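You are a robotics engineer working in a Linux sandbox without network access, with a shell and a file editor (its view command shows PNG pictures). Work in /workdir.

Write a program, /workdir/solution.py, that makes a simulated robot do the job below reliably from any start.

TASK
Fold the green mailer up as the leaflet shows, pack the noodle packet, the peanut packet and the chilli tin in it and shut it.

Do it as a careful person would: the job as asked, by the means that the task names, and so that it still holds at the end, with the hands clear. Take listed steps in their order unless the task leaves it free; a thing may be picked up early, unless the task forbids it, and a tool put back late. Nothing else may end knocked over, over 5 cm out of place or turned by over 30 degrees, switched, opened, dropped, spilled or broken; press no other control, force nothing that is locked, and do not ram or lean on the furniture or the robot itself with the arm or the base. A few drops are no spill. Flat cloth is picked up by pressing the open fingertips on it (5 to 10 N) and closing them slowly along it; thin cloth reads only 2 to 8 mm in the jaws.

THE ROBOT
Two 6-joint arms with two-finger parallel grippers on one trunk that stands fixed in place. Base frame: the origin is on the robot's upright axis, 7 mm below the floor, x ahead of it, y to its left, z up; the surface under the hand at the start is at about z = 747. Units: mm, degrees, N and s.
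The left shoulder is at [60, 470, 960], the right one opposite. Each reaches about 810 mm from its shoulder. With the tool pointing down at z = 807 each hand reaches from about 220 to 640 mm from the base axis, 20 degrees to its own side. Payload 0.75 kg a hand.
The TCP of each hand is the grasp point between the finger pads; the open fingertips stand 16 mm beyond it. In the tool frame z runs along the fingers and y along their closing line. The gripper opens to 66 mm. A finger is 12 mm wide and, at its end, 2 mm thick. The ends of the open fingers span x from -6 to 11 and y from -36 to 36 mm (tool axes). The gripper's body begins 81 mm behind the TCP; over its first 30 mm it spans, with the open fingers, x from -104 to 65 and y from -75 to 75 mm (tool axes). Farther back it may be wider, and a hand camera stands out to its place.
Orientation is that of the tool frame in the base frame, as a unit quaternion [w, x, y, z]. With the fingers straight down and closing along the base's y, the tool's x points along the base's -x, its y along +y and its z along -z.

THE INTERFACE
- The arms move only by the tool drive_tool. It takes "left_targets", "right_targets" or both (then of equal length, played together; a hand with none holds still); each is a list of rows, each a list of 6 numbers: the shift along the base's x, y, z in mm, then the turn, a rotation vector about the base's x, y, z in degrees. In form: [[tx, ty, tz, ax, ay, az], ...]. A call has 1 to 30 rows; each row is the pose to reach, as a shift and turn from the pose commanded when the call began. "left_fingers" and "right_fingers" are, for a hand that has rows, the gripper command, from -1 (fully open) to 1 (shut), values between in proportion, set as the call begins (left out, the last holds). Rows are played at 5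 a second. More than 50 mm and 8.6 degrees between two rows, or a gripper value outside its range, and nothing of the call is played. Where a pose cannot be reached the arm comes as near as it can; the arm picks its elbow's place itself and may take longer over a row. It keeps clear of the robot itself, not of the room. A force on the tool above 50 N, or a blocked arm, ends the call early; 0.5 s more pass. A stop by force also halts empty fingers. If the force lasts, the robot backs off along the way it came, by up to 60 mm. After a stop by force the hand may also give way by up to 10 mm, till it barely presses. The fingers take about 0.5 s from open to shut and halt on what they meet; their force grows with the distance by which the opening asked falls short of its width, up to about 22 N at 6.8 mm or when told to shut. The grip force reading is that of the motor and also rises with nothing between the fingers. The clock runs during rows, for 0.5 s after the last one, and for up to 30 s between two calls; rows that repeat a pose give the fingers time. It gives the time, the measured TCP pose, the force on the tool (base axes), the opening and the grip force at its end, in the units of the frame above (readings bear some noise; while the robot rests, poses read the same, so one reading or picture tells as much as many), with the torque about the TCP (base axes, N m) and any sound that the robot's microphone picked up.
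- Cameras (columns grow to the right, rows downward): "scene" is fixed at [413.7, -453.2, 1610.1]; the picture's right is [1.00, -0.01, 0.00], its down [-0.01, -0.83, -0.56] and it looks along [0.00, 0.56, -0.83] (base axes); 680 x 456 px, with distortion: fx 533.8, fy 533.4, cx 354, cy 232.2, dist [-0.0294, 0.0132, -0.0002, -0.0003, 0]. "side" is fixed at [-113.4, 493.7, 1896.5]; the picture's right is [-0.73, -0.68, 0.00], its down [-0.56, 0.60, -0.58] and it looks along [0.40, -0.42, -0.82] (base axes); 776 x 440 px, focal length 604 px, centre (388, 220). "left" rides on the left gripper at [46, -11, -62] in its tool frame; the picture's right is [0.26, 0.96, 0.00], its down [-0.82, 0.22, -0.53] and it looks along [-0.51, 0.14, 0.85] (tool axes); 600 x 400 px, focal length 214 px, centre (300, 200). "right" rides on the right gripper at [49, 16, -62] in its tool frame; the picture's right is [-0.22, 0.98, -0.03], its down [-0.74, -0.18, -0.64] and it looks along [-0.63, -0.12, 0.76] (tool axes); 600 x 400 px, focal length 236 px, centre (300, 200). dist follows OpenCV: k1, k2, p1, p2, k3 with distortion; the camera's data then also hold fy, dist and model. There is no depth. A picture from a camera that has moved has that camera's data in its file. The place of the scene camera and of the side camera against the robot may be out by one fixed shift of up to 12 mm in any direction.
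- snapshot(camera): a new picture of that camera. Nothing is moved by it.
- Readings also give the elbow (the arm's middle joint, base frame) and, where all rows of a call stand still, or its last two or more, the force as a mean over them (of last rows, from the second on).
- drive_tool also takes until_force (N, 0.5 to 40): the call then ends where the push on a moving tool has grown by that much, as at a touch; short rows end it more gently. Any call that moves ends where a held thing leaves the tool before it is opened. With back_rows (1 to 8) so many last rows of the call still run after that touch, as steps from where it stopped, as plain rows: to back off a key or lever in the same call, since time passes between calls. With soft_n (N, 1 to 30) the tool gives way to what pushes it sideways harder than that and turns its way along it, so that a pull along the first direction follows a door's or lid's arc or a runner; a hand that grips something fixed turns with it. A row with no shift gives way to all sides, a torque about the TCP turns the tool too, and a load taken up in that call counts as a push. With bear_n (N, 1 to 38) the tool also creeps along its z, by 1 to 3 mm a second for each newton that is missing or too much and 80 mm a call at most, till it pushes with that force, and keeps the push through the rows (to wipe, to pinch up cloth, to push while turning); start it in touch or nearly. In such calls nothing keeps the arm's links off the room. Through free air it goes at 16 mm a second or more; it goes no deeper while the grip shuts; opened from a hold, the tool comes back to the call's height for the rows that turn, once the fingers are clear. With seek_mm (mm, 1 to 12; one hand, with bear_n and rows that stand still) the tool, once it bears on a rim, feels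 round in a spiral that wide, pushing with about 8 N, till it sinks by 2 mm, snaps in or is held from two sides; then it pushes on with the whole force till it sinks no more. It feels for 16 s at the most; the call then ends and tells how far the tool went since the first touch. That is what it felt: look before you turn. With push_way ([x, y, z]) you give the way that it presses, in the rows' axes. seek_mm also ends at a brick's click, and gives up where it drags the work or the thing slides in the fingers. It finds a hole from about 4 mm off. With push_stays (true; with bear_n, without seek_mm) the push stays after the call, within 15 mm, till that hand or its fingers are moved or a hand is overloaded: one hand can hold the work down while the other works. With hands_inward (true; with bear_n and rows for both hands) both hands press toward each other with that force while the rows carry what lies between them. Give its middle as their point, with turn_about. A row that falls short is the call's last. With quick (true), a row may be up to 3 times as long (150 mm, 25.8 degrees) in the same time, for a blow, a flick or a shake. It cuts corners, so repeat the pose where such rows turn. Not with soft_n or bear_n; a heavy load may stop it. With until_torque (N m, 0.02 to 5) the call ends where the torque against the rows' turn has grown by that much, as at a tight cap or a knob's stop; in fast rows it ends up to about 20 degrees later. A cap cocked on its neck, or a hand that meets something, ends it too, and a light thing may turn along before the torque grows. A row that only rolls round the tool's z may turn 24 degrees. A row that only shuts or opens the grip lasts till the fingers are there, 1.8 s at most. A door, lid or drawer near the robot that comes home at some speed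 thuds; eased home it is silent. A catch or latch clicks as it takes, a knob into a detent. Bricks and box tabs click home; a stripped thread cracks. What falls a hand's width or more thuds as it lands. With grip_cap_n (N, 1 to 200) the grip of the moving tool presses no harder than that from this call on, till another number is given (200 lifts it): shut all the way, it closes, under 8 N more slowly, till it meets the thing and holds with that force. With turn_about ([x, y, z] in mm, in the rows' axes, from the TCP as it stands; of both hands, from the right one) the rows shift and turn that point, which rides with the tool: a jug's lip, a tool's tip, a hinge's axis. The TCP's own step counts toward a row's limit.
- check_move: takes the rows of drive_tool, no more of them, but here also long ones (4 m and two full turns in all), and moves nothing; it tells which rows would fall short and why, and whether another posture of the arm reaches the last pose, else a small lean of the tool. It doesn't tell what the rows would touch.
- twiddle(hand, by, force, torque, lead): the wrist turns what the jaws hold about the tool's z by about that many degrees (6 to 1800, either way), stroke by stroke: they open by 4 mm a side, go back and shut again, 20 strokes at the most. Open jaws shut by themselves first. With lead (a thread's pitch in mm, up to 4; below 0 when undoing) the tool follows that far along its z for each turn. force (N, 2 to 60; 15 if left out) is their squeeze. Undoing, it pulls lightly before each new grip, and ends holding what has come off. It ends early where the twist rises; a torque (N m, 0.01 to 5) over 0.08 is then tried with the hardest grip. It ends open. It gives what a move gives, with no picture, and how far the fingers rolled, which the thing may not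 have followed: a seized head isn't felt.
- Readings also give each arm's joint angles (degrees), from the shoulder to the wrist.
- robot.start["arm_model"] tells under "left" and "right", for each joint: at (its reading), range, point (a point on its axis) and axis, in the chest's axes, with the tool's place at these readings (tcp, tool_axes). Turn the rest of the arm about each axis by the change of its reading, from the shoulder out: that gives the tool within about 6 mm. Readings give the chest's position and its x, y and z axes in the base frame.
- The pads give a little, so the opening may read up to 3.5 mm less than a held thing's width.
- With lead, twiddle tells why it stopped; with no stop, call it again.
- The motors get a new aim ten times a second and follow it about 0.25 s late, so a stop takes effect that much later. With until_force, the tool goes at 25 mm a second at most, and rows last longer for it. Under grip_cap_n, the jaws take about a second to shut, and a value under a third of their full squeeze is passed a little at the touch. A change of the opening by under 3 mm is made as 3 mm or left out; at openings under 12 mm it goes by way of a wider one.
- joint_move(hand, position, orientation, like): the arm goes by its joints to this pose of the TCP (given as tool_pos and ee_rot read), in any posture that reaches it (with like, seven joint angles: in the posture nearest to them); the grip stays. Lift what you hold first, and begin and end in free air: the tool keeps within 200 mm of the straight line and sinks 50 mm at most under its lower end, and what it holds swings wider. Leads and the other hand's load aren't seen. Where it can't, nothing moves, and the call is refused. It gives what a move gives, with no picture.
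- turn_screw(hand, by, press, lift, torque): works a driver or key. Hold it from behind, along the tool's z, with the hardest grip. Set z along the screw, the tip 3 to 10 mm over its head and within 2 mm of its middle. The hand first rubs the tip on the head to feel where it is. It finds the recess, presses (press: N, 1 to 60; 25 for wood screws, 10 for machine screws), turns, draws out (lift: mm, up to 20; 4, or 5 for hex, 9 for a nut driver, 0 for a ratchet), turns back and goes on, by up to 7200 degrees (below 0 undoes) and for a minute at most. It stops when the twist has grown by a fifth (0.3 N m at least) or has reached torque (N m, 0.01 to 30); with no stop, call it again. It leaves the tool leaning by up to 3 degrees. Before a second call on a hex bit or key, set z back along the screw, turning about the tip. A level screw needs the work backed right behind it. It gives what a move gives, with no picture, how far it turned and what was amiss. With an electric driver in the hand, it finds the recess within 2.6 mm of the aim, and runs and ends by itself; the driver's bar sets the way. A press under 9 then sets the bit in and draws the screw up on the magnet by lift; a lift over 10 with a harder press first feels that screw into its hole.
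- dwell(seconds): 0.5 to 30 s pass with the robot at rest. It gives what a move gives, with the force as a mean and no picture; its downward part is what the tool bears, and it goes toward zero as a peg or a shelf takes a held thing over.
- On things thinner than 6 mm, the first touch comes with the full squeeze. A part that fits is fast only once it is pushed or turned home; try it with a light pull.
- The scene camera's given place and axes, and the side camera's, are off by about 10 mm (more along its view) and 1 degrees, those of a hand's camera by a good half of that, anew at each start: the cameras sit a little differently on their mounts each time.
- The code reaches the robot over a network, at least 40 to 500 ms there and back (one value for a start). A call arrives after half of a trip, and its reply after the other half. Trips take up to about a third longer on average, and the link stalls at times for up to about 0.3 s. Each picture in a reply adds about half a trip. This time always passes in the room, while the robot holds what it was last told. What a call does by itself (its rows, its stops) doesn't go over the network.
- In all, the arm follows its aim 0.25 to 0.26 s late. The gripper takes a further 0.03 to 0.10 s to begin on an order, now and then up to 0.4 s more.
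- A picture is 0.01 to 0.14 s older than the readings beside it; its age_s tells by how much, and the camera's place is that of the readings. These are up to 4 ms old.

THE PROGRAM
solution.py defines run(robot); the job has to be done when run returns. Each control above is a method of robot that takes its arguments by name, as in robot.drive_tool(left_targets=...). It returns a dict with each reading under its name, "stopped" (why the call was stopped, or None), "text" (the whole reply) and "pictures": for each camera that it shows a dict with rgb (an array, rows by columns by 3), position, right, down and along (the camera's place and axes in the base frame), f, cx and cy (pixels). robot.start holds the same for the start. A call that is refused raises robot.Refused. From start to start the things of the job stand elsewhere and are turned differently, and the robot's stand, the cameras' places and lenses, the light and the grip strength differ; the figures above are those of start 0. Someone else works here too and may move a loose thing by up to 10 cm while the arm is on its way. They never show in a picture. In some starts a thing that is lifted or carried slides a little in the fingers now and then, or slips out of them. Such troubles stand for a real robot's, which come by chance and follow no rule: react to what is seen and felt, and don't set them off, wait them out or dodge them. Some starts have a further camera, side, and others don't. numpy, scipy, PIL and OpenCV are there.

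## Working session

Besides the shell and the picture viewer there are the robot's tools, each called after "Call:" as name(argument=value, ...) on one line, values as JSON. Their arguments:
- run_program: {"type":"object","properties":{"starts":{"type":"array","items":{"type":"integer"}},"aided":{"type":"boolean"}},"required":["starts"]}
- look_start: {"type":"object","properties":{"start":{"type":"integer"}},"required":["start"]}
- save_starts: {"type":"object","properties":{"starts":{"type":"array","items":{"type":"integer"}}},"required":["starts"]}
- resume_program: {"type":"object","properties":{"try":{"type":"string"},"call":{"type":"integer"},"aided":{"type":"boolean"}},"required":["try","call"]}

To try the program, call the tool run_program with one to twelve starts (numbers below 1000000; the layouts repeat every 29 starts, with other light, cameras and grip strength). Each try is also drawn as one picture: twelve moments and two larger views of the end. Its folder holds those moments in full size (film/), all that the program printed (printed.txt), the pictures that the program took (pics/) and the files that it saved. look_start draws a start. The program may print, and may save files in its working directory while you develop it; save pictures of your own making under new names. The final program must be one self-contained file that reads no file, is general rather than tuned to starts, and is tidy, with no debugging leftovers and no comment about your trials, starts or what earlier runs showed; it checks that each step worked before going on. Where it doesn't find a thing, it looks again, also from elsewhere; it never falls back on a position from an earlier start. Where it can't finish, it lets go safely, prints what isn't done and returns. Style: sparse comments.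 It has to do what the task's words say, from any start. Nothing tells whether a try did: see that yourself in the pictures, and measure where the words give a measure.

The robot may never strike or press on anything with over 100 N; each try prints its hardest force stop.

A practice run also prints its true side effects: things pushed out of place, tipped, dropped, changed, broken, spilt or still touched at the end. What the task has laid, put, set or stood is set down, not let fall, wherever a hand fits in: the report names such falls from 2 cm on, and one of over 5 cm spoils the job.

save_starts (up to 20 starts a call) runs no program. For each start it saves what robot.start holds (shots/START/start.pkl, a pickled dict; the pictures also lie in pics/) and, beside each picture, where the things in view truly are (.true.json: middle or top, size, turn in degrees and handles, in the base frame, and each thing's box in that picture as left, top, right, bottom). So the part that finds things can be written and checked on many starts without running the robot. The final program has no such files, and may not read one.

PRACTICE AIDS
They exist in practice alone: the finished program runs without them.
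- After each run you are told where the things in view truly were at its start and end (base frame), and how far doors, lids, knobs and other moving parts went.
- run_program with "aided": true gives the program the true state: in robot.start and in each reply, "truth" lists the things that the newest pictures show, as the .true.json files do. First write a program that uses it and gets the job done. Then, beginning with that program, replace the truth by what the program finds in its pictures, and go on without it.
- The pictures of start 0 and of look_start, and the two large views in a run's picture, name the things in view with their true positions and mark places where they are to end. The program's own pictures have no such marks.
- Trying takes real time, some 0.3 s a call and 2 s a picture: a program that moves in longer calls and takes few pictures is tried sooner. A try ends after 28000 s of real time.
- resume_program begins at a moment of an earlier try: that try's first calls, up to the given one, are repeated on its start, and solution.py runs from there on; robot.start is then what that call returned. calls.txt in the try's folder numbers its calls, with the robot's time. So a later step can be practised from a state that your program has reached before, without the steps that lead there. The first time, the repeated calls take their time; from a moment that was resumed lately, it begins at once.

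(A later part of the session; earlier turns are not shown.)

```bash
cd /workdir && wc -l src/*.py tools/*.py dev/*.py && cat src/1_arms.py src/2_model.py
```

```text
   317 src/1_arms.py
   138 src/2_model.py
   223 src/3_sight.py
   275 src/4_moves.py
   238 src/5_cell.py
   310 src/6_job.py
     7 tools/build.py
    44 tools/bundle0.py
    43 tools/calib1.py
    34 tools/calib2.py
    52 tools/dry.py
    17 tools/first.py
    14 tools/grip.py
    26 tools/layouts.py
    21 tools/leaf0.py
    19 tools/log.py
    12 tools/map.py
    48 tools/mock.py
    17 tools/montage.py
    35 tools/rect.py
    24 tools/sag.py
     7 tools/st.py
    23 tools/stiff.py
    13 tools/stiff2.py
    11 tools/tab.py
    17 tools/tops.py
    40 tools/views.py
   272 dev/fold.py
    96 dev/geo.py
    85 dev/kin.py
   115 dev/lab.py
    44 dev/lib0.py
   169 dev/motion.py
  1511 dev/prog.py
    18 dev/shut_ok.py
    56 dev/steps.py
    97 dev/tail.py
   145 dev/vis.py
  4633 total
"""Folds the green mailer, packs the three goods in it and shuts it.

Units are mm, degrees and N. The mailer's frame has its origin in the middle of the base panel,
u toward the lid and v to the left. A hand's pose is that of its shut fingertips.
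"""
import re
from collections import namedtuple
from itertools import product

import cv2
import numpy as np
from scipy.sparse.csgraph import dijkstra
from scipy.spatial import cKDTree
from scipy.spatial.distance import cdist
from scipy.spatial.transform import Rotation

X, Y, Z = np.eye(3)
U, V = X, Y
SIGN = {"left": 1, "right": -1}
OTHER = {"left": "right", "right": "left"}
Pose = namedtuple("Pose", "p R push", defaults=(np.zeros(6),))


class Stuck(Exception):
    """A step cannot go on."""


def sin(deg):
    return np.sin(np.radians(deg))


def cos(deg):
    return np.cos(np.radians(deg))


def atan2(y, x):
    return np.degrees(np.arctan2(y, x))


def norm(v):
    return np.linalg.norm(v, axis=-1)


def unit(v):
    return v / (norm(v)[..., None] + 1e-12)


def rot(axis, deg):
    x, y, z = axis
    K = np.array([[0, -z, y], [z, 0, -x], [-y, x, 0]], float)
    a = np.radians(deg)[..., None, None]
    return np.eye(3) + np.sin(a) * K + (1 - np.cos(a)) * (K @ K)


def turned(R, v):
    return (R @ np.asarray(v)[..., None])[..., 0]


def expm(deg):
    return rot(unit(deg), norm(deg))


def logm(R):
    return Rotation.from_matrix(R).as_rotvec(degrees=True)


def ori(azimuth, tilt, roll):
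    """Fingers tilted from straight down toward an azimuth; at roll 0 they close on a level line."""
    return rot(Z, azimuth) @ rot(Y, -tilt) @ rot(Z, roll) @ np.diag([-1.0, 1, -1])


def touch(point, R, finger=0, force=(0, 0, 0)):
    """The pose in which the fingertip that is `finger` mm along the closing line pushes on a point."""
    lever = R[:, 1] * finger
    return Pose(np.asarray(point, float) - lever, R, np.r_[force, np.cross(lever, force)])


def between(a, b, step, turn):
    w = logm(b.R @ a.R.T)
    n = int(max(1, np.ceil(norm(b.p - a.p) / step), np.ceil(norm(w) / turn)))
    return [Pose(a.p + (b.p - a.p) * k, expm(w * k) @ a.R, a.push + (b.push - a.push) * k)
            for k in np.arange(1, n + 1) / n]


# ---------------------------------------------------------------- arms

JOINTS = [0, 1, 3, 4, 5, 6]
TIP = np.array([3.5, 0.0, 15.5])
STIFFNESS = np.radians([70e3, 175e3, 240e3, 60e3, 135e3, 14e3])
FRICTION = np.array([0.26, 0.66, 0.42, 0.2, 0.15, 0.35])
SAG = np.array([[0, 3.6, 0, 0, 0, 0], [0, 1.45, 1.8, 0, 0, 0], [0, 0.9, 0.9, 2.6, 1.9, 0], [0, 0, 0, 0, 0, -1.8]])

# Balls (x, y, z, radius) about the TCP that cover a finger and the rest of the hand.
FINGER = np.array([(3.5, 1, 11, 5), (3.5, 2, 1, 8), (-2, 5, -12, 9), (9, 5, -12, 9), (-7, 8, -28, 11),
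                   (14, 8, -28, 11), (-12, 10, -46, 13), (19, 10, -46, 13), (-12, 10, -65, 13), (19, 10, -65, 13)])
PALM = np.array([(x, y, -88, 19) for x in (-9, 22) for y in range(-60, 61, 30)]
                + [(-92, 0, -108, 24), (-92, 0, -130, 24), (-70, 0, -108, 24), (-50, 0, -128, 26)]
                + [(0, 0, z, 38) for z in (-130, -165, -200)])


class Chain:
    """The kinematics of one arm; every method takes arrays of postures or poses too."""

    def __init__(self, start, side):
        model = start["arm_model"][side]
        origin = np.array(start["chest position"])
        self.at = np.array(model["at"])[JOINTS]
        self.low, self.high = np.array(model["range"])[JOINTS].T
        self.points = np.array(model["point"])[JOINTS] + origin
        self.axes = unit(np.array(model["axis"])[JOINTS])
        self.tcp = np.array(model["tcp"]) + origin
        self.R = Rotation.from_matrix(np.array(model["tool_axes"]).T).as_matrix()
        tcp, self.level, points, axes = self.fk(np.array([0, 0, 90.0, 0, 0, 0]))
        self.shoulder = points[1]
        self.upper, self.fore = points[2] - points[1], points[4] - points[2]
        self.length = norm(self.upper) + norm(self.fore)
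        self.hand = (tcp - points[4]) @ self.level
        self.signs = np.sign(axes[range(6), [2, 1, 1, 0, 1, 0]])

    def fk(self, q):
        """The TCP's place and axes, and a point on each joint's axis and its direction."""
        R, t = np.broadcast_to(np.eye(3), q.shape[:-1] + (3, 3)), np.zeros(3)
        points, axes = [], []
        for j, (point, axis) in enumerate(zip(self.points, self.axes)):
            points.append(R @ point + t)
            axes.append(R @ axis)
            R = R @ rot(axis, q[..., j] - self.at[j])
            t = points[-1] - R @ point
        return R @ self.tcp + t, R @ self.R, np.stack(points, -2), np.stack(axes, -2)

    def ik(self, p, R):
        """Both postures of the wrist, along the first axis."""
        w = p - R @ self.hand - self.shoulder
        a, b, c = norm(self.upper), norm(self.fore), norm(w)
        yaw, rise = atan2(w[..., 1], w[..., 0]), np.arcsin(w[..., 2] / c)
        upper = rise + np.arccos(np.clip((a * a + c * c - b * b) / (2 * a * c), -1, 1))
        fore = rise - np.arccos(np.clip((b * b + c * c - a * a) / (2 * b * c), -1, 1))
        lift = atan2(self.upper[2], self.upper[0]) - np.degrees(upper)
        pitch = atan2(self.fore[2], self.fore[0]) - np.degrees(fore)
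        M = np.swapaxes(rot(Z, yaw) @ rot(Y, pitch), -1, -2) @ R @ self.level.T
        bend = np.degrees(np.arccos(np.clip(M[..., 0, 0], -1, 1)))
        return self.signs * np.array([
            np.stack([yaw, lift, 90 + pitch - lift, atan2(s * M[..., 1, 0], -s * M[..., 2, 0]), s * bend,
                      atan2(s * M[..., 0, 1], s * M[..., 0, 2])], -1) for s in (1, -1)])


class Arm:
    """One arm with its joint offsets, sag, friction and give."""

    def __init__(self, start, side):
        self.side = side
        self.chain = Chain(start, side)
        self.offset = np.zeros(6)
        self.carried = np.zeros((0, 4))
        self.read(start)
        self.rest()
        p, R = self.chain.fk(self.q)[:2]
        self.lens = (np.array(start["pictures"][side]["position"]) - p) @ R

    def read(self, reply):
        rounded = np.array(reply[self.side + "_joint angles"])[JOINTS]
        p, _, points, axes = self.chain.fk(rounded)
        J = np.radians(np.cross(axes, p - points)).T
        self.q = rounded + J.T @ np.linalg.solve(J @ J.T + np.eye(3), reply[self.side + "_tool_pos"] - p)
        self.width = reply[self.side + "_width"]

    def rest(self):
        self.q_aim, self.q_cmd = self.q, self.q - self.sag(self.q)
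        self.lead, self.push = np.zeros(6), np.zeros(6)

    def sag(self, q):
        p, R, points, axes = self.chain.fk(q)
        links = [points[2] - points[1], points[4] - points[2], p - points[4], 100 * R[:, 0]]
        return np.sum(np.cross(links, -1e-3 * Z) @ axes.T * SAG, 0)

    def give(self, q, push):
        p, R, points, axes = self.chain.fk(q)
        return (np.cross(axes, p + R @ TIP - points) @ push[:3] + axes @ push[3:]) / STIFFNESS

    def load(self):
        """The force with which the hand pushes, from how far its joints trail their aims."""
        p, R, points, axes = self.chain.fk(self.q)
        lever = np.cross(axes, p + R @ TIP - points) / (STIFFNESS * FRICTION)[:, None]
        trail = self.q_aim + self.give(self.q_aim, self.push) - self.q
        return np.linalg.lstsq(lever, trail / FRICTION, rcond=None)[0]

    def tip_at(self, q):
        p, R = self.chain.fk(q + self.offset)[:2]
        return Pose(p + R @ TIP, R)

    def pose(self):
        return self.tip_at(self.q)

    def aim(self):
        return self.tip_at(self.q_aim)._replace(push=self.push)

    def postures(self, p, R):
        return self.chain.ik(p - R @ TIP, R) - self.offset

    def ease(self, p, R):
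        """For each posture of the wrist, the joint path through the poses and its room to the joints' limits."""
        q = np.unwrap(self.postures(p, R), period=360, axis=-2)
        room = np.minimum(q - self.chain.low, self.chain.high - q).min(-2)
        rolls = np.maximum(room[..., [3, 5]].min(-1), (12 - 1.5 * np.abs(q[..., 4]).min(-1)).clip(-10))
        reach = self.chain.length - norm(p - R @ (TIP + self.chain.hand) - self.chain.shoulder).max(-1)
        return q, np.minimum(np.minimum(rolls, reach / 2), room[..., [0, 1, 2, 4]].min(-1))

    def solve(self, pose, near):
        """The posture for a pose; at gimbal lock or a joint's limit the hand's direction gives way a little."""
        q, stiff, rest = near, np.full(6, 0.05), near
        for _ in range(6):
            p, R, points, axes = self.chain.fk(q + self.offset)
            tip, inside = p + R @ TIP, q.clip(self.chain.low + 1.5, self.chain.high - 1.5)
            stiff, rest = np.where(q == inside, stiff, 30), np.where(q == inside, rest, inside)
            J = np.vstack([np.radians(np.cross(axes, tip - points)).T, axes.T, np.diag(stiff)])
            error = np.r_[pose.p - tip, logm(pose.R @ R.T), stiff * (rest - q)]
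            q = q + np.linalg.lstsq(J, error, rcond=None)[0].clip(-15, 15)
        if norm(error[:6]) > 9:
            raise Stuck(f"the {self.side} hand does not reach {np.round(pose.p)}")
        return q

    def follow(self, poses):
        """The joint path through the poses that goes on from the present posture."""
        path = [(self.q_aim, self.push)]
        for pose in poses:
            path.append((self.solve(pose, path[-1][0]), pose.push))
        return path[1:]

    def commands(self, path):
        """Motor aims that lead each joint by its friction and hold it up against its sag."""
        out, lead = [], self.lead
        at = self.q_aim + self.give(self.q_aim, self.push) if self.push.any() else self.q
        for q, push in path:
            free = q + self.give(q, push)
            moves = np.abs(free - at) > 0.04
            lead, at = np.where(moves, np.sign(free - at), lead), np.where(moves, free, at)
            out.append((q, free - self.sag(q) + lead * FRICTION, lead, push))
        return out

    def balls(self, q, width=None):
        """Middles and radii of balls that cover the fingers, the hand, its load and the arm."""
        p, R, points, _ = self.chain.fk(q + self.offset)
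        finger = FINGER + [0, (self.width if width is None else width) / 2, 0, 0]
        hand = np.vstack([finger, finger * [1, -1, 1, 1], PALM, [*self.lens - 8 * Z, 25], self.carried])
        shares = np.linspace(0, 0.84, 6)[:, None]
        links = [points[..., [a], :] * (1 - shares) + points[..., [b], :] * shares for a, b in ((2, 4), (2, 1))]
        middles = [p[..., None, :] + hand[:, :3] @ np.swapaxes(R, -1, -2), links[0], links[1][..., 1:4, :]]
        return np.concatenate(middles, -2), np.r_[hand[:, 3], np.full(9, 48.0)]


class Body:
    """Drives both arms along joint paths."""

    def __init__(self, robot):
        self.robot = robot
        self.arms = {side: Arm(robot.start, side) for side in SIGN}
        self.clicks = 0

    def take(self, reply):
        self.clicks += str(reply.get("heard")).count("click")
        for arm in self.arms.values():
            arm.read(reply)
        return reply

    def swing(self, side, q, push=np.zeros(6)):
        """Goes to a posture on a straight line in joint space."""
        arm = self.arms[side]
        state = arm.commands([(q, push)])[0]
        p, R = arm.chain.fk(state[1])[:2]
        try:
            reply = self.take(self.robot.joint_move(
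                hand=side, position=p.tolist(), like=np.insert(state[1], 2, 0).tolist(),
                orientation=np.roll(Rotation.from_matrix(R).as_quat(), 1).tolist()))
        except self.robot.Refused as refusal:
            raise Stuck(f"the {side} arm refused a move: {refusal}") from None
        if reply["stopped"]:
            arm.rest()
            raise Stuck(f"the {side} arm met something")
        arm.q_aim, arm.q_cmd, arm.lead, arm.push = state

    def commanded(self, side, q=None):
        arm = self.arms[side]
        return Pose(*arm.chain.fk(arm.q_cmd if q is None else q)[:2])

    def rows(self, paths):
        count = max(map(len, paths.values()))
        plans = {s: self.arms[s].commands(path + path[-1:] * (count - len(path))) for s, path in paths.items()}
        rows, last = [], {s: self.commanded(s) for s in plans}
        for i in range(count):
            poses = {s: self.commanded(s, plans[s][i][1]) for s in plans}
            parts = {s: between(last[s], poses[s], 48, 8.4) for s in plans}
            for k in range(max(map(len, parts.values()))):
                rows.append({s: (part[min(k, len(part) - 1)], plans[s][i]) for s, part in parts.items()})
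            last = poses
        return rows

    def play(self, paths, widths=None, cap=None):
        """Plays joint paths, a row a point; the jaws go to `widths` with at most the force `cap`."""
        rows = self.rows(paths)
        args = {s + "_fingers": float(np.clip(1 - w / 33, -1, 1)) for s, w in (widths or {}).items()}
        if args:
            args["grip_cap_n"] = cap or 200
        while rows:
            for s in paths:
                start = self.commanded(s)
                args[s + "_targets"] = [np.r_[row[s][0].p - start.p, logm(row[s][0].R @ start.R.T)].tolist()
                                        for row in rows[:30]]
            stopped = self.take(self.robot.drive_tool(**args))["stopped"]
            played = int(re.findall(r"\d+|$", stopped)[0] or 1) if stopped else 30
            for s, (_, state) in rows[:played][-1].items():
                arm = self.arms[s]
                arm.q_aim, arm.q_cmd, arm.lead, arm.push = state
                if stopped:
                    arm.rest()
            if stopped and "left the tool" not in stopped:
                raise Stuck(stopped)
            rows, args = rows[played:] or (rows[-1:] if stopped else []), {}
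# ---------------------------------------------------------------- the mailer and the room

CARD = 3.2
HALF_U, HALF_V, WALL, LID = 56.5, 93.3, 63.0, 109.2
PLATFORM_X, PLATFORM_Z = 183, 839
LEAFLET_LEAN = 28
TABLE, BOARD, CLUTTER = 741, 8.5, 30
Panel = namedtuple("Panel", "parent pivot way outline")


def dieline():
    """Each panel with a point on its crease, the way it lies from there and its outline on the flat blank."""
    def across(half):
        return half + [(u, -v) for u, v in half[::-1]]

    panels = {
        "base": (None, 0, U, across([(-56.5, 93.3), (56.5, 93.3)])),
        "front": ("base", 56.5, -U, across([(-56.5, 90.5), (-119.4, 90.5), (-119.4, 11), (-111.6, 8), (-108.6, 2)])),
        "back": ("base", 56.5, U, across([(56.5, 90.5), (119.5, 90.5)])),
        "lid": ("back", 119.5, U, across([(119.5, 83), (229.7, 83)])),
        "tuck": ("lid", 228.7, U, across([(228.7, 77.4), (266, 77.4), (276.5, 74.2), (283, 67.7), (286.3, 58)])),
    }
    ear = [(59.5, 90), (58, 138), (61, 142.1), (101.3, 142.4), (115.9, 117), (117.4, 90)]
    wing = [(122, 82), (124, 93), (132.2, 106.8), (146.6, 121.3), (168.3, 136.1), (203.8, 136.1), (223, 82)]
    for side, s in SIGN.items():
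        for name, parent, crease, outline in (
                ("outer", "base", 93.3, [(-58, 93.3), (-58, 157), (58, 157), (58, 93.3)]),
                ("top", side + " outer", 156.3, [(-53.6, 156.3), (-53.6, 163.2), (53.6, 163.2), (53.6, 156.3)]),
                ("inner", side + " top", 163.2, [(-53.6, 163.2), (-50.7, 224.6), (50.7, 224.6), (53.6, 163.2)]),
                ("front ear", "front", 90, [(-u, v) for u, v in ear]),
                ("back ear", "back", 90, ear),
                ("wing", "lid", 82, wing)):
            panels[f"{side} {name}"] = (parent, crease, s * V, [(u, s * v) for u, v in outline])
    return {name: Panel(parent, crease * way, way, np.c_[outline, np.zeros(len(outline))])
            for name, (parent, crease, way, outline) in panels.items()}


PANELS = dieline()
STATE = ["x", "y", "z", "yaw"] + list(PANELS)[1:]


def lineage(name):
    return [name] + lineage(PANELS[name].parent) if name else STATE[:4]


def edge_samples():
    """Points along the panels' edges: the panel's number, the place, the edge's direction and its outward normal."""
    rows = []
    for i, panel in enumerate(PANELS.values()):
        ends = np.roll(panel.outline, -1, 0)
        up = unit(np.cross(panel.outline, ends).sum(0))
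        for a, b in zip(panel.outline, ends):
            n = max(1, int(norm(b - a) / 5))
            rows += [np.r_[i, a + (b - a) * (k + 0.5) / n, unit(b - a), np.cross(unit(b - a), up)] for k in range(n)]
    rows = np.array(rows)
    return rows[:, 0].astype(int), rows[:, 1:4], rows[:, 4:7], rows[:, 7:]


def face_samples():
    rows = []
    for i, panel in enumerate(PANELS.values()):
        outline = panel.outline[:, :2].astype(np.float32)
        grid = product(*(np.arange(a + 5, b, 10.0) for a, b in zip(outline.min(0), outline.max(0))))
        rows += [(i, u, v, 0) for u, v in grid if cv2.pointPolygonTest(outline, (float(u), float(v)), False) > 0]
    rows = np.array(rows)
    return np.r_[rows[:, 0].astype(int), EDGE_PANEL[::2]], np.r_[rows[:, 1:], EDGE_POINT[::2]]


EDGE_PANEL, EDGE_POINT, EDGE_ALONG, EDGE_OUT = edge_samples()
FACE_PANEL, FACE_POINT = face_samples()
MOVED_BY = np.array([[key in lineage(name) for key in STATE] for name in PANELS])


def twist(axis, point):
    """The motion of one degree about a line."""
    return np.radians(np.concatenate([axis, np.cross(point, axis)], -1))


def slide(way):
    return np.concatenate([0 * way, way], -1)


class Mailer:
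    """Where the mailer is and how far each crease is folded."""

    def __init__(self, state):
        self.state = np.r_[state, np.zeros(len(STATE) - len(state))]

    def __getitem__(self, key):
        return self.state[STATE.index(key)]

    def __setitem__(self, key, value):
        self.state[STATE.index(key)] = value

    def fold(self, side, angles):
        for name, angle in angles.items():
            self[f"{side} {name}"] = angle

    def local(self):
        return Mailer(np.r_[0, 0, 0, 0, self.state[4:]])

    def to_base(self, pose):
        R = rot(Z, self["yaw"])
        return Pose(pose.p @ R.T + self.state[:3], R @ pose.R, np.r_[R @ pose.push[:3], R @ pose.push[3:]])

    def from_base(self, pose):
        R = rot(Z, -self["yaw"])
        return Pose(R @ (pose.p - self.state[:3]), R @ pose.R, np.r_[R @ pose.push[:3], R @ pose.push[3:]])

    def frames(self):
        """For each panel the turn and shift that take the flat blank to the base frame."""
        frames = {"base": (rot(Z, self["yaw"]), self.state[:3])}
        for name, angle in zip(STATE[4:], self.state[4:]):
            parent, pivot, way, _ = PANELS[name]
            R, t = frames[parent]
            folded = R @ rot((way[1], -way[0], 0), angle)
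            frames[name] = (folded, t + (R - folded) @ pivot)
        return [np.array(part) for part in zip(*frames.values())]

    def twists(self):
        """How each entry of the state moves the panels that hang on it."""
        R, t = self.frames()
        pivots, ways = (np.array([panel[k] for panel in PANELS.values()]) for k in (1, 2))
        creases = twist(turned(R, np.cross(ways, Z)), turned(R, pivots) + t)
        return np.vstack([slide(np.eye(3)), twist(Z, self.state[:3]), creases[1:]])

    def cloud(self):
        R, t = self.frames()
        return turned(R[FACE_PANEL], FACE_POINT) + t[FACE_PANEL]


class Block(namedtuple("Block", "middle R half")):
    def distance(self, points):
        out = np.abs((points - self.middle) @ self.R) - self.half
        return norm(np.maximum(out, 0)) + np.minimum(out.max(-1), 0)


PLATFORM = Block(np.array([PLATFORM_X - 300, 0, PLATFORM_Z - 30]), np.eye(3), np.array([300, 700, 30]))
```

```bash
cd /workdir && cat src/3_sight.py
```

```text
# ---------------------------------------------------------------- sight

def sample(image, px):
    px = np.atleast_3d(px.T).T.astype(np.float32) if px.ndim < 3 else px.astype(np.float32)
    out = cv2.remap(image, px[..., 0], px[..., 1], cv2.INTER_LINEAR, borderMode=cv2.BORDER_CONSTANT)
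    return out[0] if len(out) == 1 else out


def climb(score, x, steps, halvings):
    """Raises a score by steps along each coordinate."""
    best = score(x)
    moves = np.diag(steps)[np.flatnonzero(steps)].astype(float)
    for _ in range(halvings):
        before = -np.inf
        while best > before:
            before = best
            for move in np.vstack([moves, -moves]):
                tried = score(x + move)
                if tried > best:
                    best, x = tried, x + move
        moves /= 2
    return x


class Camera:
    """A camera's corrections: the joint offsets of its arm, and the shift and turn on its mount."""

    def __init__(self, arm=None):
        self.arm = arm
        self.fix = np.zeros(12)
        self.cast = np.zeros(2)
        self.spread = np.array([2, 2, 2, 4, 2, 4, 6, 6, 6, 0.7, 0.7, 0.7] if arm else [1] * 6 + [10, 10, 20, 1, 1, 1])
        self.jitter = np.repeat([0.5, 0.1] if arm else [0.3, 0.02], 3)
        if arm:
            arm.offset = self.fix[:6]


class View:
    """A picture, with a map that is 1 on green, -1 on other lit things and near 0 on the dark robot."""

    def __init__(self, camera, data):
        self.camera = camera
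        self.q = camera.arm and camera.arm.q
        axes = np.transpose([data["right"], data["down"], data["along"]])
        self.given = np.array(data["position"], float), Rotation.from_matrix(axes).as_matrix()
        self.f = np.array([data["f"], data.get("fy", data["f"])], float)
        self.centre = np.array([data["cx"], data["cy"]], float) - 0.5
        self.dist = data.get("dist")
        self.rgb = cv2.GaussianBlur(np.asarray(data["rgb"], np.float32), (0, 0), 0.7)
        self.size = np.array(self.rgb.shape[1::-1])
        self.light = self.rgb.max(2) / np.float32(max(140, np.percentile(self.rgb[::3, ::3].min(2), 90)))
        logs = np.log(self.rgb + 6)
        chroma = logs[..., [1]] - logs[..., [0, 2]]
        grey = (self.light > 0.65) & (self.rgb.max(2) < 250) & (np.abs(chroma - [-0.08, 0.08]).max(2) < 0.22)
        if grey.mean() > 0.03:
            camera.cast = np.median(chroma[grey][::7], 0)
        self.chroma = (chroma - camera.cast).astype(np.float32)
        green = np.clip(np.minimum(self.chroma[..., 0], 3 * self.chroma[..., 1]) / 0.12 - 1.5, -1, 1)
        self.lit = np.clip((self.light - 0.42) / 0.15, 0, 1)
        self.green = np.where(green > 0, green, green * self.lit)
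        self.place()

    def place(self):
        """Applies the camera's corrections, and notes how each of them moves it."""
        (p, R), arm, fix = self.given, self.camera.arm, self.camera.fix
        joints = np.zeros((6, 6))
        if arm:
            p0, R0 = arm.chain.fk(self.q)[:2]
            p1, R1, points, axes = arm.chain.fk(self.q + arm.offset)
            p, R, joints = p1 + R1 @ R0.T @ (p - p0), R1 @ R0.T @ R, twist(axes, points)
        self.p, self.R = p + R @ fix[6:9], R @ expm(fix[9:])
        self.twists = np.vstack([joints, slide(R.T), twist(R.T, self.p)])

    def project(self, points):
        local = (points - self.p) @ self.R
        xy = local[..., :2] / np.maximum(local[..., 2:], 5.0)
        if self.dist is not None:
            k1, k2, p1, p2, k3 = self.dist
            r2 = np.minimum(np.sum(xy * xy, -1, keepdims=True), 2.0)
            xy = xy * (1 + r2 * (k1 + r2 * (k2 + r2 * k3)) + 2 * xy.clip(-2, 2) @ [[p2], [p1]]) + r2 * [p2, p1]
        return np.clip(xy * self.f + self.centre, -4000, 4000)

    def mask(self, R, t):
        px = np.round(8 * self.project(turned(R[EDGE_PANEL], EDGE_POINT) + t[EDGE_PANEL])).astype(np.int32)
        mask = np.zeros(self.green.shape, np.uint8)
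        for outline in np.split(px, np.flatnonzero(np.diff(EDGE_PANEL)) + 1):
            cv2.fillPoly(mask, [outline], 1, shift=3)
        return mask

    def cover(self, R, t):
        """The green less the other area, in square cm, that the panels cover."""
        mask = self.mask(R, t)
        return cv2.mean(self.green, mask)[0] * cv2.countNonZero(mask) * (norm(t[0] - self.p) / self.f[0] / 10) ** 2

    def outline(self, R, t):
        """The edge samples on the mailer's silhouette: their panels, places, pixels and outward normals."""
        R_, t_ = R[EDGE_PANEL], t[EDGE_PANEL]
        points = turned(R_, EDGE_POINT) + t_
        px = self.project(points)
        along, out, up = (self.project(points + turned(R_, way)) - px for way in (EDGE_ALONG, EDGE_OUT, Z))
        normal = unit(along[:, ::-1] * [1, -1])
        normal *= np.sign(np.sum(normal * out, 1, keepdims=True))
        points = points + R_[:, :, 2] * np.sign(np.sum(normal * up, 1, keepdims=True)) * CARD / 2
        px, depth, mask = self.project(points), (points - self.p) @ self.R[:, 2:], self.mask(R, t)
        seen = (depth[:, 0] > 25) & (px > 5).all(1) & (px < self.size - 6).all(1)
        for gap in (2.0, np.maximum(4.5, 5 * self.f[0] / np.maximum(depth, 25))):
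            seen &= sample(mask, px + normal * gap) == 0
        return EDGE_PANEL[seen], points[seen], px[seen], normal[seen]

    def edges(self, R, t, reach):
        """Where green ends near the silhouette: the panels, the offsets, and the offsets' change with a twist."""
        panels, points, px, normal = self.outline(R, t)
        if len(px) < 2:
            return panels[:0], np.zeros(0), np.zeros((0, 6))
        s = np.arange(-reach - 4, reach + 4.1, 0.5)
        line = px[:, None] + normal[:, None] * s[:, None]
        green, shade = sample(self.green, line), sample(self.rgb, line) @ [0.5, 0.2, 0.3]
        step, rise = (np.roll(shade, -k, 1) - np.roll(shade, k, 1) for k in (1, 6))
        good = (np.roll(green, 6, 1) > 0) & (np.roll(green, -6, 1) < -0.3) & (rise > 0.12 * shade)
        good &= (step >= np.roll(step, 1, 1)) & (step > np.roll(step, -1, 1)) & (step > 0.15 * rise)
        good[:, :8] = good[:, -8:] = False
        i = np.flatnonzero(good.any(1))
        k = np.where(good, np.abs(s), np.inf)[i].argmin(1)
        a, b, c = (step[i, k + j] for j in (-1, 0, 1))
        slope = np.sum((self.project(points[i, None] + np.eye(3)) - px[i, None]) * normal[i, None], 2)
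        return panels[i], s[k] + 0.25 * (a - c) / (a - 2 * b + c), np.c_[np.cross(points[i], slope), slope]


def fit(views, mailer, spread, reaches, cameras=()):
    """Moves the mailer, and the given cameras, onto the edges in the views.

    Returns how many edges agree in each view, and the doubt left in the mailer's state.
    """
    n = len(STATE)
    prior = np.diag(1 / (np.concatenate([spread] + [camera.spread for camera in cameras]) ** 2 + 1e-6))
    moved = np.concatenate([np.zeros(n)] + [camera.fix for camera in cameras])
    for reach in reaches:
        frames, twists, rows = mailer.frames(), mailer.twists(), []
        for view in views:
            view.place()
            panels, offsets, slopes = view.edges(*frames, reach)
            own = -slopes @ view.twists.T
            J = np.hstack([slopes @ twists.T * MOVED_BY[panels]] + [own * (c is view.camera) for c in cameras])
            rows.append((J, own[:, 6:] * view.camera.jitter, offsets, offsets.copy()))
        scale = max(0.5, reach / 5)
        for _ in range(4):
            H, g, shakes = prior.copy(), -prior @ moved, []
            for J, shake, offsets, rest in rows:
                w = 1 / (scale ** 2 + rest ** 2) / 4
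                shakes.append(np.linalg.solve(shake.T * w @ shake + np.eye(6), shake.T * w))
                steady = (J - shake @ (shakes[-1] @ J)).T * w
                H, g = H + steady @ J, g + steady @ offsets
            step = np.linalg.solve(H, g)
            for (J, shake, offsets, rest), solver in zip(rows, shakes):
                rest[:] = offsets - J @ step
                rest -= shake @ (solver @ rest)
        moved += step
        mailer.state += step[:n]
        for camera, part in zip(cameras, step[n:].reshape(-1, 12)):
            camera.fix += part
    for view in views:
        view.place()
    return np.array([np.sum(np.abs(row[3]) < 1.2) for row in rows]), np.sqrt(np.diag(np.linalg.inv(H)))


def match(layers, shapes, yaws, low, high, cell):
    """Finds where level shapes (height, weight, outline) best cover the (view, map) layers: x, y, yaw and score."""
    grid = np.stack(np.meshgrid(*(np.arange(a, b, cell) for a, b in zip(low, high))), -1)
    maps = {z: np.mean([sample(layer, view.project(np.insert(grid, 2, z, 2))) for view, layer in layers], 0)
            for z in {shape[0] for shape in shapes}}
    half = int(max(norm(shape[2]).max() for shape in shapes) / cell) + 2
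    best = (0, 0, 0, -np.inf)
    for yaw in yaws:
        kernels = {z: np.zeros((2 * half + 1, 2 * half + 1), np.float32) for z in maps}
        for z, weight, outline in shapes:
            corners = outline @ rot(Z, yaw)[:2, :2].T / cell + half
            cv2.fillPoly(kernels[z], [np.round(8 * corners).astype(np.int32)], weight, shift=3)
        score = sum(cv2.filter2D(maps[z], -1, kernels[z], borderType=cv2.BORDER_CONSTANT) for z in maps)
        score /= sum(kernel.clip(0).sum() for kernel in kernels.values())
        if score.max() > best[3]:
            best = (*grid.reshape(-1, 2)[score.argmax()], yaw, score.max())
    return best


def oblong(length, width):
    return np.array([(1, 1), (-1, 1), (-1, -1), (1, -1)]) * [length / 2, width / 2]


def find_blank(views, z):
    shapes = [(z, 1, panel.outline[:, :2]) for panel in PANELS.values()]
    x, y, yaw, score = match([(v, v.green) for v in views], shapes, range(-180, 180, 6), (0, -700), (1000, 700), 8.0)
    return Mailer([x, y, z, yaw]) if score > 0.3 else None


def find_leaflet(views, z):
    """Finds the stand by its dark green drawings, given as bars (up its face, to the left, width, weight)."""
    bars = [(up, *bar) for up in (26, 48, 68) for bar in ((-60, 280, -1.5), (-122, 104, 1), (5, 90, 1))]
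    bars += [(68, 135, 70, 1), (215, 135, 95, 1), (2, -60, 260, -0.7), (92, -60, 260, -0.7)]
    shapes = [(z + up * cos(LEAFLET_LEAN), weight, oblong(10, width) + (up * sin(LEAFLET_LEAN), left))
              for up, left, width, weight in bars]
    layers = [(view, view.green.clip(0)) for view in views]
    x, y, yaw, score = match(layers, shapes, range(-30, 31, 2), (300, -700), (1100, 500), 5.0)
    R = rot(Z, yaw) @ rot(Y, LEAFLET_LEAN)
    return Block([x, y, z] + R @ [60, 0, 150], R, np.array([60, 205, 155])) if score * len(views) > 0.5 else None


def wood(view):
    warm = np.minimum(-view.chroma[..., 0] / 0.05, (view.chroma[..., 1] - view.chroma[..., 0]) / 0.14)
    return np.clip(warm - 1.2, -1, 1) * view.lit


def find_board(views, z):
    """The board, as high as the goods on it."""
    layers = [(view, wood(view)) for view in views]

    def search(size, *region):
        return *match(layers, [(z + BOARD, -1, oblong(*size + 40)), (z + BOARD, 1, oblong(*size))], *region), size

    *at, yaw, score, size = search(np.array([300, 140]), range(-90, 90, 4), (0, -700), (1000, 700), 6.0)
    region = yaw + np.arange(-3, 4, 1.5), np.subtract(at, 220), np.add(at, 220), 3.0
    sizes = np.array(list(product((280, 300, 320), (130, 140, 150))))
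    *at, yaw, score, size = max((search(size, *region) for size in sizes), key=lambda found: found[3])
    return Block(np.r_[at, z], rot(Z, yaw), np.r_[size / 2, BOARD + 20]) if score > 0.3 else None
```

```bash
cd /workdir && cat src/4_moves.py
```

```text
# ---------------------------------------------------------------- hand movements, in the mailer's frame

# Poses, the jaws' opening and force limit, the longest step, and the opening below which the card has slipped off.
Move = namedtuple("Move", "poses width cap step least", defaults=(None, None, 30, 0))


def crease_moment(angle, rest=0):
    return 5.07 * np.clip(angle - rest, 0, 0.38 * angle + 9)


def press_down(u, v, R, width, z=5.5):
    return [Move([touch((u, v, z + up), R) for up in (25, 12, 3, 3, 0)], width)]


def pinch_wall(side):
    s = SIGN[side]
    R = rot(V, -44) @ ori(-90 * s, 0, 90 * s)
    return [Move([touch((-35, 100 * s, 105), R), touch((-35, 90 * s, 85), R), touch((2, 90 * s, 45), R)], 30),
            Move([touch((2, 90 * s, 45), R)] * 4, 0)]


def free_edge(name, u, v, roll):
    """Poses with the outer fingertip against the cut edge of a panel, by the panel's angle."""
    _, pivot, way, _ = PANELS[name]

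    def edge(angle, inward=0, down=0, out=2, up=0, tilt=7):
        point = pivot + rot(np.cross(way, Z), angle) @ ((u, v, 0) - pivot) + out * way + up * Z
        return touch(point, ori(atan2(-way[1], -way[0]), tilt, roll), 33 * np.sign(roll), -inward * way - down * Z)
    return edge


def prise(edge, force, lift):
    """Sets a fingertip on the table, closes it softly against the edge and lifts that by friction."""
    return [
        Move([edge(0, out=4, up=up) for up in (40, 15, 8, 2.5)] + [edge(0, 0, down, 4) for down in (1, 3)], 66),
        Move([edge(0, 3, down) for down in (3, 2, 1, 1, 3, 6, 13, 22, 22, 22, 22, 22, 13, 5, 3, 2, 1)]
             + [edge(angle, 3) for angle in (0, 1, 2, 3, 3)], 22, 2),
        Move([edge(3, out=4)] * 3 + [edge(0, 0, down, 4) for down in (0, 1, 3)], 66),
        Move([edge(0, 3, down) for down in (3, 2, 1, 1, 3, 6, 6)], 22, 2, least=30),
        Move([edge(0, force + 1, down) for down in (4, 3, 2, 1)]
             + [edge(angle, force + 1) for angle in (0, 1, 2, 4)] + lift, 22, force, least=26)]


def fork(angle, r, v, rest=None, force=(0, 0, 0), up=0):
    """The lower finger lies under the lid, r from the back wall's crease."""
    wall = rot(-V, angle)
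    point = HALF_U * U + wall @ [r, v, up - np.interp(angle, (0, 8, 85), (0.3, 8, 4))]
    R = ori(*(np.interp(angle, (10, 85, 115), k) for k in ((82, 95, 97), (60, 68, 68), (-90, -15, 12))))
    return touch(point, R, -33, force if rest is None else wall[:, 2] * crease_moment(angle, rest) / 85)


def fork_lid(now, top):
    """Lifts lid and back wall; while they lie flat, the way under them leads through a prised-up wing."""
    if now < 12:
        now, edge = 0, free_edge("right wing", 187, -136.1, -90)
        entry = prise(edge, 2, [edge(a, 3, up=min(0.6 * a, 7)) for a in (*range(6, 28, 3), 27, 27, 27)]) + [
            Move([edge(24, up=5), edge(10, out=12, up=3)], 66),
            Move([fork(0, 100, -150, up=8), fork(0, 100, -146, force=(0, 0, -2))], step=12),
            Move([fork(0, 95, -120, force=(0, 0, -2)), fork(0, 90, -76, force=(0, 2, -1))], step=5)]
    else:
        entry = [Move([fork(now - 4, 86, -170), fork(now - 4, 86, -73)], 66, step=20)]
    rest = 0.61 * (top - 16)
    return entry + [
        Move([fork(a, 90 - a / 10, a / 12 - 76, now) for a in [*np.arange(now + 6, top, 6.8)] + [top] * 8]),
        Move([fork(a, 80, -68, rest) for a in np.linspace(top - 10, rest - 5, 6)] + [fork(rest - 5, 80, -170)])]


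def poke(angle, rest=180, extra=0, r=None, v=None):
    """The shut fingertips push on the outside of the lid or the back wall."""
    r = r or np.interp(angle, (30, 118, 152), (102, 68, 56))
    v = v or np.interp(angle, (36, 118), (-76, -60))
    wall = rot(-V, angle)
    R = ori(np.interp(angle, (40, 80, 150), (128, 130, 105)), np.interp(angle, (40, 120, 160), (72, 70, 55)), -90)
    return touch(HALF_U * U + wall @ [r, v, -6], R, 0, wall[:, 2] * (crease_moment(angle, rest) / r + extra))


def overbend_back(now):
    back = [poke(a, 82, r=np.interp(a, (80, 152), (48, 56))) for a in np.linspace(146, 72, 10)]
    return [Move([poke(now - 5, v=-170)] * 3 + [poke(now - 5)], 0),
            Move([poke(a, now) for a in np.arange(now, 133, 6)]),
            Move([poke(a, 30, (a - 135) / 2) for a in np.repeat((138, 146, 152), 6)]),
            Move(back + [poke(62, r=50, v=-200)])]


def raise_front():
    edge = free_edge("front", -119.4, 30, 90)

    def rim(angle):
        R = ori(0, np.interp(angle, (36, 60, 78), (17.4, 19, 16)), 90)
        depth = np.interp(angle, (36, 50, 60, 70), (0, 4, 10, 17))
        return touch(rot(V, angle) @ [-WALL, 30, -1.6] - HALF_U * U + depth * R[:, 2], R, 31, 5 * U)

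    def face(angle, share=1.0, up=0):
        wall, R = rot(V, angle), ori(0, np.interp(angle, (75, 140), (16, 24)), 90)
        return touch(wall @ [-45, 30, -2] - HALF_U * U + up * Z, R, 17, wall[:, 2] * share * crease_moment(angle) / 45)

    lift = [edge(a, 5, tilt=7 + 0.4 * max(0, a - 10)) for a in (6, 8, 10, 12, 15, 18, 21, 24, 28, 32, 36)]
    return prise(edge, 4, lift) + [
        Move([rim(a) for a in np.linspace(40, 64, 6)]),
        Move([face(a) for a in [*np.linspace(74, 134, 10)] + [141] * 12], 34),
        Move([face(a, a / 70 - 1) for a in np.linspace(134, 70, 8)] + [face(66, 0, 50)])]


def fold_ear(side, end, wall, top):
    """Sweeps an ear inward; `end` is 1 at the back wall and -1 at the front wall."""
    s = SIGN[side]

    def ear(angle):
        inward, lean = 38 * sin(angle) - 5 * cos(angle), wall + np.interp(angle, (20, 110), (0, 6))
        azimuth, roll = (np.interp(angle, (30, 100), k) for k in (((92, 68), (-8, 0)) if end > 0 else ((94, 90), (8, 12))))
        return touch((end * (HALF_U + 14 * cos(lean) - inward * sin(lean)), s * (90 + 38 * cos(angle) + 5 * sin(angle)),
                      max(9, 14 * sin(lean) + inward * cos(lean))), ori(-s * azimuth, 47, s * roll))

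    def beside(pose):
        return touch((pose.p[0], 165 * s, pose.p[2] + 10), pose.R)

    first = ear(-30)
    near = beside(first) if end > 0 else touch((first.p[0] - 14, first.p[1], 80), first.R)
    return [Move([near, first], 0, step=22),
            Move([ear(a) for a in [*range(-18, top, 10)] + [top] * 12]),
            Move([ear(a) for a in range(top - 15, 40, -15)] + [beside(ear(45))])]


def nip_ear(side, end):
    """Pinches an ear flat against its wall, so that it comes to rest square."""
    def jaws(v, inward):
        R = rot(V, 4 * end)
        return touch(end * HALF_U * U + R @ [-end * inward, SIGN[side] * v, 33], R @ ori(-90 * SIGN[side], 60, 0))
    return [Move([jaws(150, 10), jaws(68, 10)], 40, step=15),
            Move([jaws(68, k) for k in (8, 6, 4, 2, 2, 2, 2, 2, 2, 2)], 0, 12),
            Move([jaws(68, 6), jaws(68, 12), jaws(150, 12)], 44)]


def draw_ears():
    """Closes the jaws on top of both right ears, which pulls the front and back walls upright."""
    def jaws(z, down=0, v=-82):
        return touch((0, v, z), ori(90, 64, 0), 0, -down * Z)
    return [Move([jaws(85, v=-130), jaws(75), jaws(66), jaws(64, 2), jaws(64, 5)], 66)] + [
        Move([jaws(z, down)] * 3, width) for width, z, down in ((54, 62, 6), (42, 59, 7), (31, 55, 8), (22, 51, 10), (14, 49, 10))]


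def side_hand(side, tilt, lean):
    return rot(V, -lean) @ ori(-90 * SIGN[side], tilt, 90 * SIGN[side])


def raise_side(side):
    s = SIGN[side]
    edge = free_edge(side + " outer", 0, 224.6 * s, 90 * s)

    def under(angle, r, tilt, lean):
        return touch((0, s * (HALF_V + r * cos(angle)), r * sin(angle)), side_hand(side, tilt, lean), 23 * s)

    up = [(34, 111, 25, 0), (45, 107, 38, 0), (60, 106, 40, 0), (75, 106, 40, 5), (90, 106, 40, 10)]
    down = [(85, 110, 40, 10), (65, 116, 35, 10), (45, 120, 30, 10), (35, 145, 25, 10)]
    return prise(edge, 3, [edge(a, 4, tilt=7 + 0.6 * max(0, a - 6)) for a in (5, *range(6, 25, 2))]) + [
        Move([under(*k) for k in up + [(100, 106, 40, 10)] * 6], 46, step=12),
        Move([under(*k) for k in down], step=20)]


def inner_wall(outer, bend, r, out):
    """(v, z) of a point outside the inner wall, which is bent by `bend` against the outer one."""
    return sum(length * np.array([cos(a), sin(a)]) for length, a in (
        (HALF_V, 0), (WALL, outer), (6.9, outer + bend / 2), (r, outer + bend), (out, outer + bend - 90)))


def roll_over(side, bends, lean, r=42, down=0):
    """One finger backs the outer wall while the other leads the inner wall round."""
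    poses = []
    for bend in bends + bends[-1:] * 2:
        v, z = inner_wall(90, bend, r, 1.6)
        width, tilt = min(66, np.hypot(94.9 - v, z + r - WALL)), min(52, atan2(z + r - WALL, 94.9 - v))
        poses.append(touch((0, SIGN[side] * v, z), side_hand(side, tilt, lean), -SIGN[side] * width / 2, -down * Z))
    return Move(poses, width, step=12)


def begin_roll(side):
    def behind(width, *stages):
        return Move([touch(np.r_[0, inner_wall(outer, bend, r, 2.5) * [SIGN[side], 1]], side_hand(side, tilt, 15),
                           -SIGN[side] * width / 2) for outer, bend, r, tilt in stages], width, step=15)
    return [behind(30, (30, 0, 85, 25), (20, 0, 70, 50), (25, 8, 42, 50), (55, 10, 42, 52)),
            behind(66, (65, 12, 42, 52), (80, 16, 42, 52), (90, 25, 42, 52)),
            roll_over(side, [45, 65, 80], 15)]


def astride(side, down, tilt=0, lean=0):
    return touch((-3, 90.5 * SIGN[side], 27), side_hand(side, tilt - 2, 24 + lean), 0, -down * Z)


def finish_roll(side):
    return [roll_over(side, [100], 20), roll_over(side, [115], 26),
            *[roll_over(side, [bend], 27, 41, 2) for bend in (135, 150, 163)], Move([astride(side, 2)] * 5, 0)]


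def seat_tabs(side):
    """Presses the pinched wall down, then rocks it both ways."""
    return [Move([astride(side, down) for down in (6, 12, 18, 24, 24, 24)]),
            Move([astride(side, 24, tilt) for tilt in (4, 4, -4, -4, 0)]),
            Move([astride(side, 24, 0, lean) for lean in (6, 6, -2, -2, 0)]),
            Move([astride(side, down) for down in (30, 30, 30, 20, 10, 10)])]


def nip_wing(side):
    """Sweeps a wing of the upright lid inward and pinches it flat against the lid."""
    s = SIGN[side]

    def jaws(v, inward, z=129, azimuth=0):
        return touch((HALF_U + 2.2 - inward, s * v, z), ori(-s * (90 + azimuth), 75, 0))

    def wing(angle):
        inward = 41 * sin(angle) - 5 * cos(angle) + np.interp(angle, (0, 30, 60, 95), (0, 12, 10, 0))
        return jaws(82 + 41 * cos(angle) + 5 * sin(angle), inward, 122, np.interp(angle, (0, 50), (12, 0)))

    return [Move([jaws(165, -25, 122, 12)] * 2 + [wing(a) for a in (-25, *range(-10, 121, 10), 125, 125, 125)], 0, step=15),
            Move([wing(100), wing(70), jaws(130, 34), jaws(130, 10)], step=15),
            Move([jaws(130, 10)] * 2 + [jaws(55, 10)], 40, step=12),
            Move([jaws(55, k) for k in (8, 6, 4, 2, 2, 2, 2, 2, 2, 2)], 0),
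            Move([jaws(55, 6), jaws(55, 12), jaws(140, 12)], 44)]


def on_tuck(lid, tuck, point):
    """A point given from the tuck's crease (outward, left, toward its end), and the tuck's axes."""
    R = rot(-V, lid + tuck)
    return [HALF_U, 0, WALL] + rot(-V, lid) @ Z * LID + R @ point, R


def fold_tuck(now, top):
    def jaws(angle, v=-52, d=40):
        point, R = on_tuck(min(4, angle / 10) - 1, angle, [0, v, d])
        return touch(point, R @ ori(90, 72, -180))
    rest = 0.61 * (top - 15)
    return [Move([jaws(now, -130, 45), jaws(now)], 40), Move([jaws(now)] * 3, 0),
            Move([jaws(a) for a in [*np.arange(now, top, 7)] + [top] * 4 + [*np.arange(top - 7, rest, -7)]]),
            Move([jaws(rest), jaws(rest), jaws(rest, -150, 60)], 30)]


def shut_lid(tuck):
    """The front finger holds the tuck bent in while the rear one swings the lid down."""
    def front(lid, angle, gap=0, width=58):
        return touch(on_tuck(lid, angle, [1.6 + gap, 0, 39])[0], rot(V, 16) @ ori(90, 18, 0), width / 2)

    def rear(lid, tilt=None, down=0):
        R = rot(-V, lid - 28 if tilt is None else tilt) @ ori(90, np.interp(lid, (12, 50), (18, 0)), 0)
        return touch([HALF_U, 0, WALL] + rot(-V, lid) @ [1.6, 0, 75], R, -21, -down * Z)

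    return [Move([front(0, tuck, 35), front(0, tuck, 15)], 58),
            Move([front(*k) for k in ((0, tuck), (5, 76), (10, 92), (12, 105), (12, 114))], step=10),
            Move([front(12, 115, width=42)] * 3, 42),
            Move([rear(a) for a in (20, 30, 40, 50, 58, 68)], step=10),
            Move([rear(70, 25), rear(76, 10), rear(84, 0)], step=8),
            Move([rear(90, 0, down) for down in (0, 4, 8, 12, 12, 12)], step=6),
            Move([rear(84, -15), touch((-50, 0, 160), ori(90, 0, 0))], step=15)]


HOLD_BASE = press_down(-22, 66, ori(-82, 38, 0), 52)
HOLD_OUTER = press_down(18, 114, ori(-86, 40, 0), 40)
HOLD_INNER = press_down(0, 184, ori(-86, 20, 0), 66)
HOLD_INSIDE = [Move([touch((-10, -42, 90), ori(60, 14, 120))], 32)] + press_down(-8, -42, ori(60, 14, 120), 32)


class Fold(namedtuple("Fold", "name side moves grip expected least")):
    """A crease, the hand and moves that fold it, the other hand's hold, and the angles it should and must keep."""

    def tasks(self, mailer):
        return [(self.side, self.moves(mailer))] + [(OTHER[self.side], self.grip)] * bool(self.grip)


BACK_WALL = [Fold("back", "right", lambda m: fork_lid(m["back"], 90), HOLD_BASE, 44, 34),
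             Fold("back", "right", lambda m: overbend_back(m["back"]), HOLD_INNER, 78, 70)]
FRONT_WALL = [Fold("front", "right", lambda m: raise_front(), HOLD_OUTER, 78, 66)]
EARS = [Fold(f"{side} {wall} ear", side, lambda m, s=side, w=wall, e=end: fold_ear(s, e, m[w], 140), grip, 72, 45)
        for side, grip in (("right", HOLD_OUTER), ("left", HOLD_INSIDE)) for wall, end in (("back", 1), ("front", -1))]
SIDES = {side: Fold(side + " outer", side, lambda m, s=side: raise_side(s), grip, 48, 25)
         for side, grip in (("left", HOLD_INSIDE), ("right", None))}
WINGS = {side: Fold(side + " wing", side, lambda m, s=side: nip_wing(s), None, 90, 65) for side in SIGN}
TUCK = Fold("tuck", "right", lambda m: fold_tuck(m["tuck"], 116), None, 59, 40)
```

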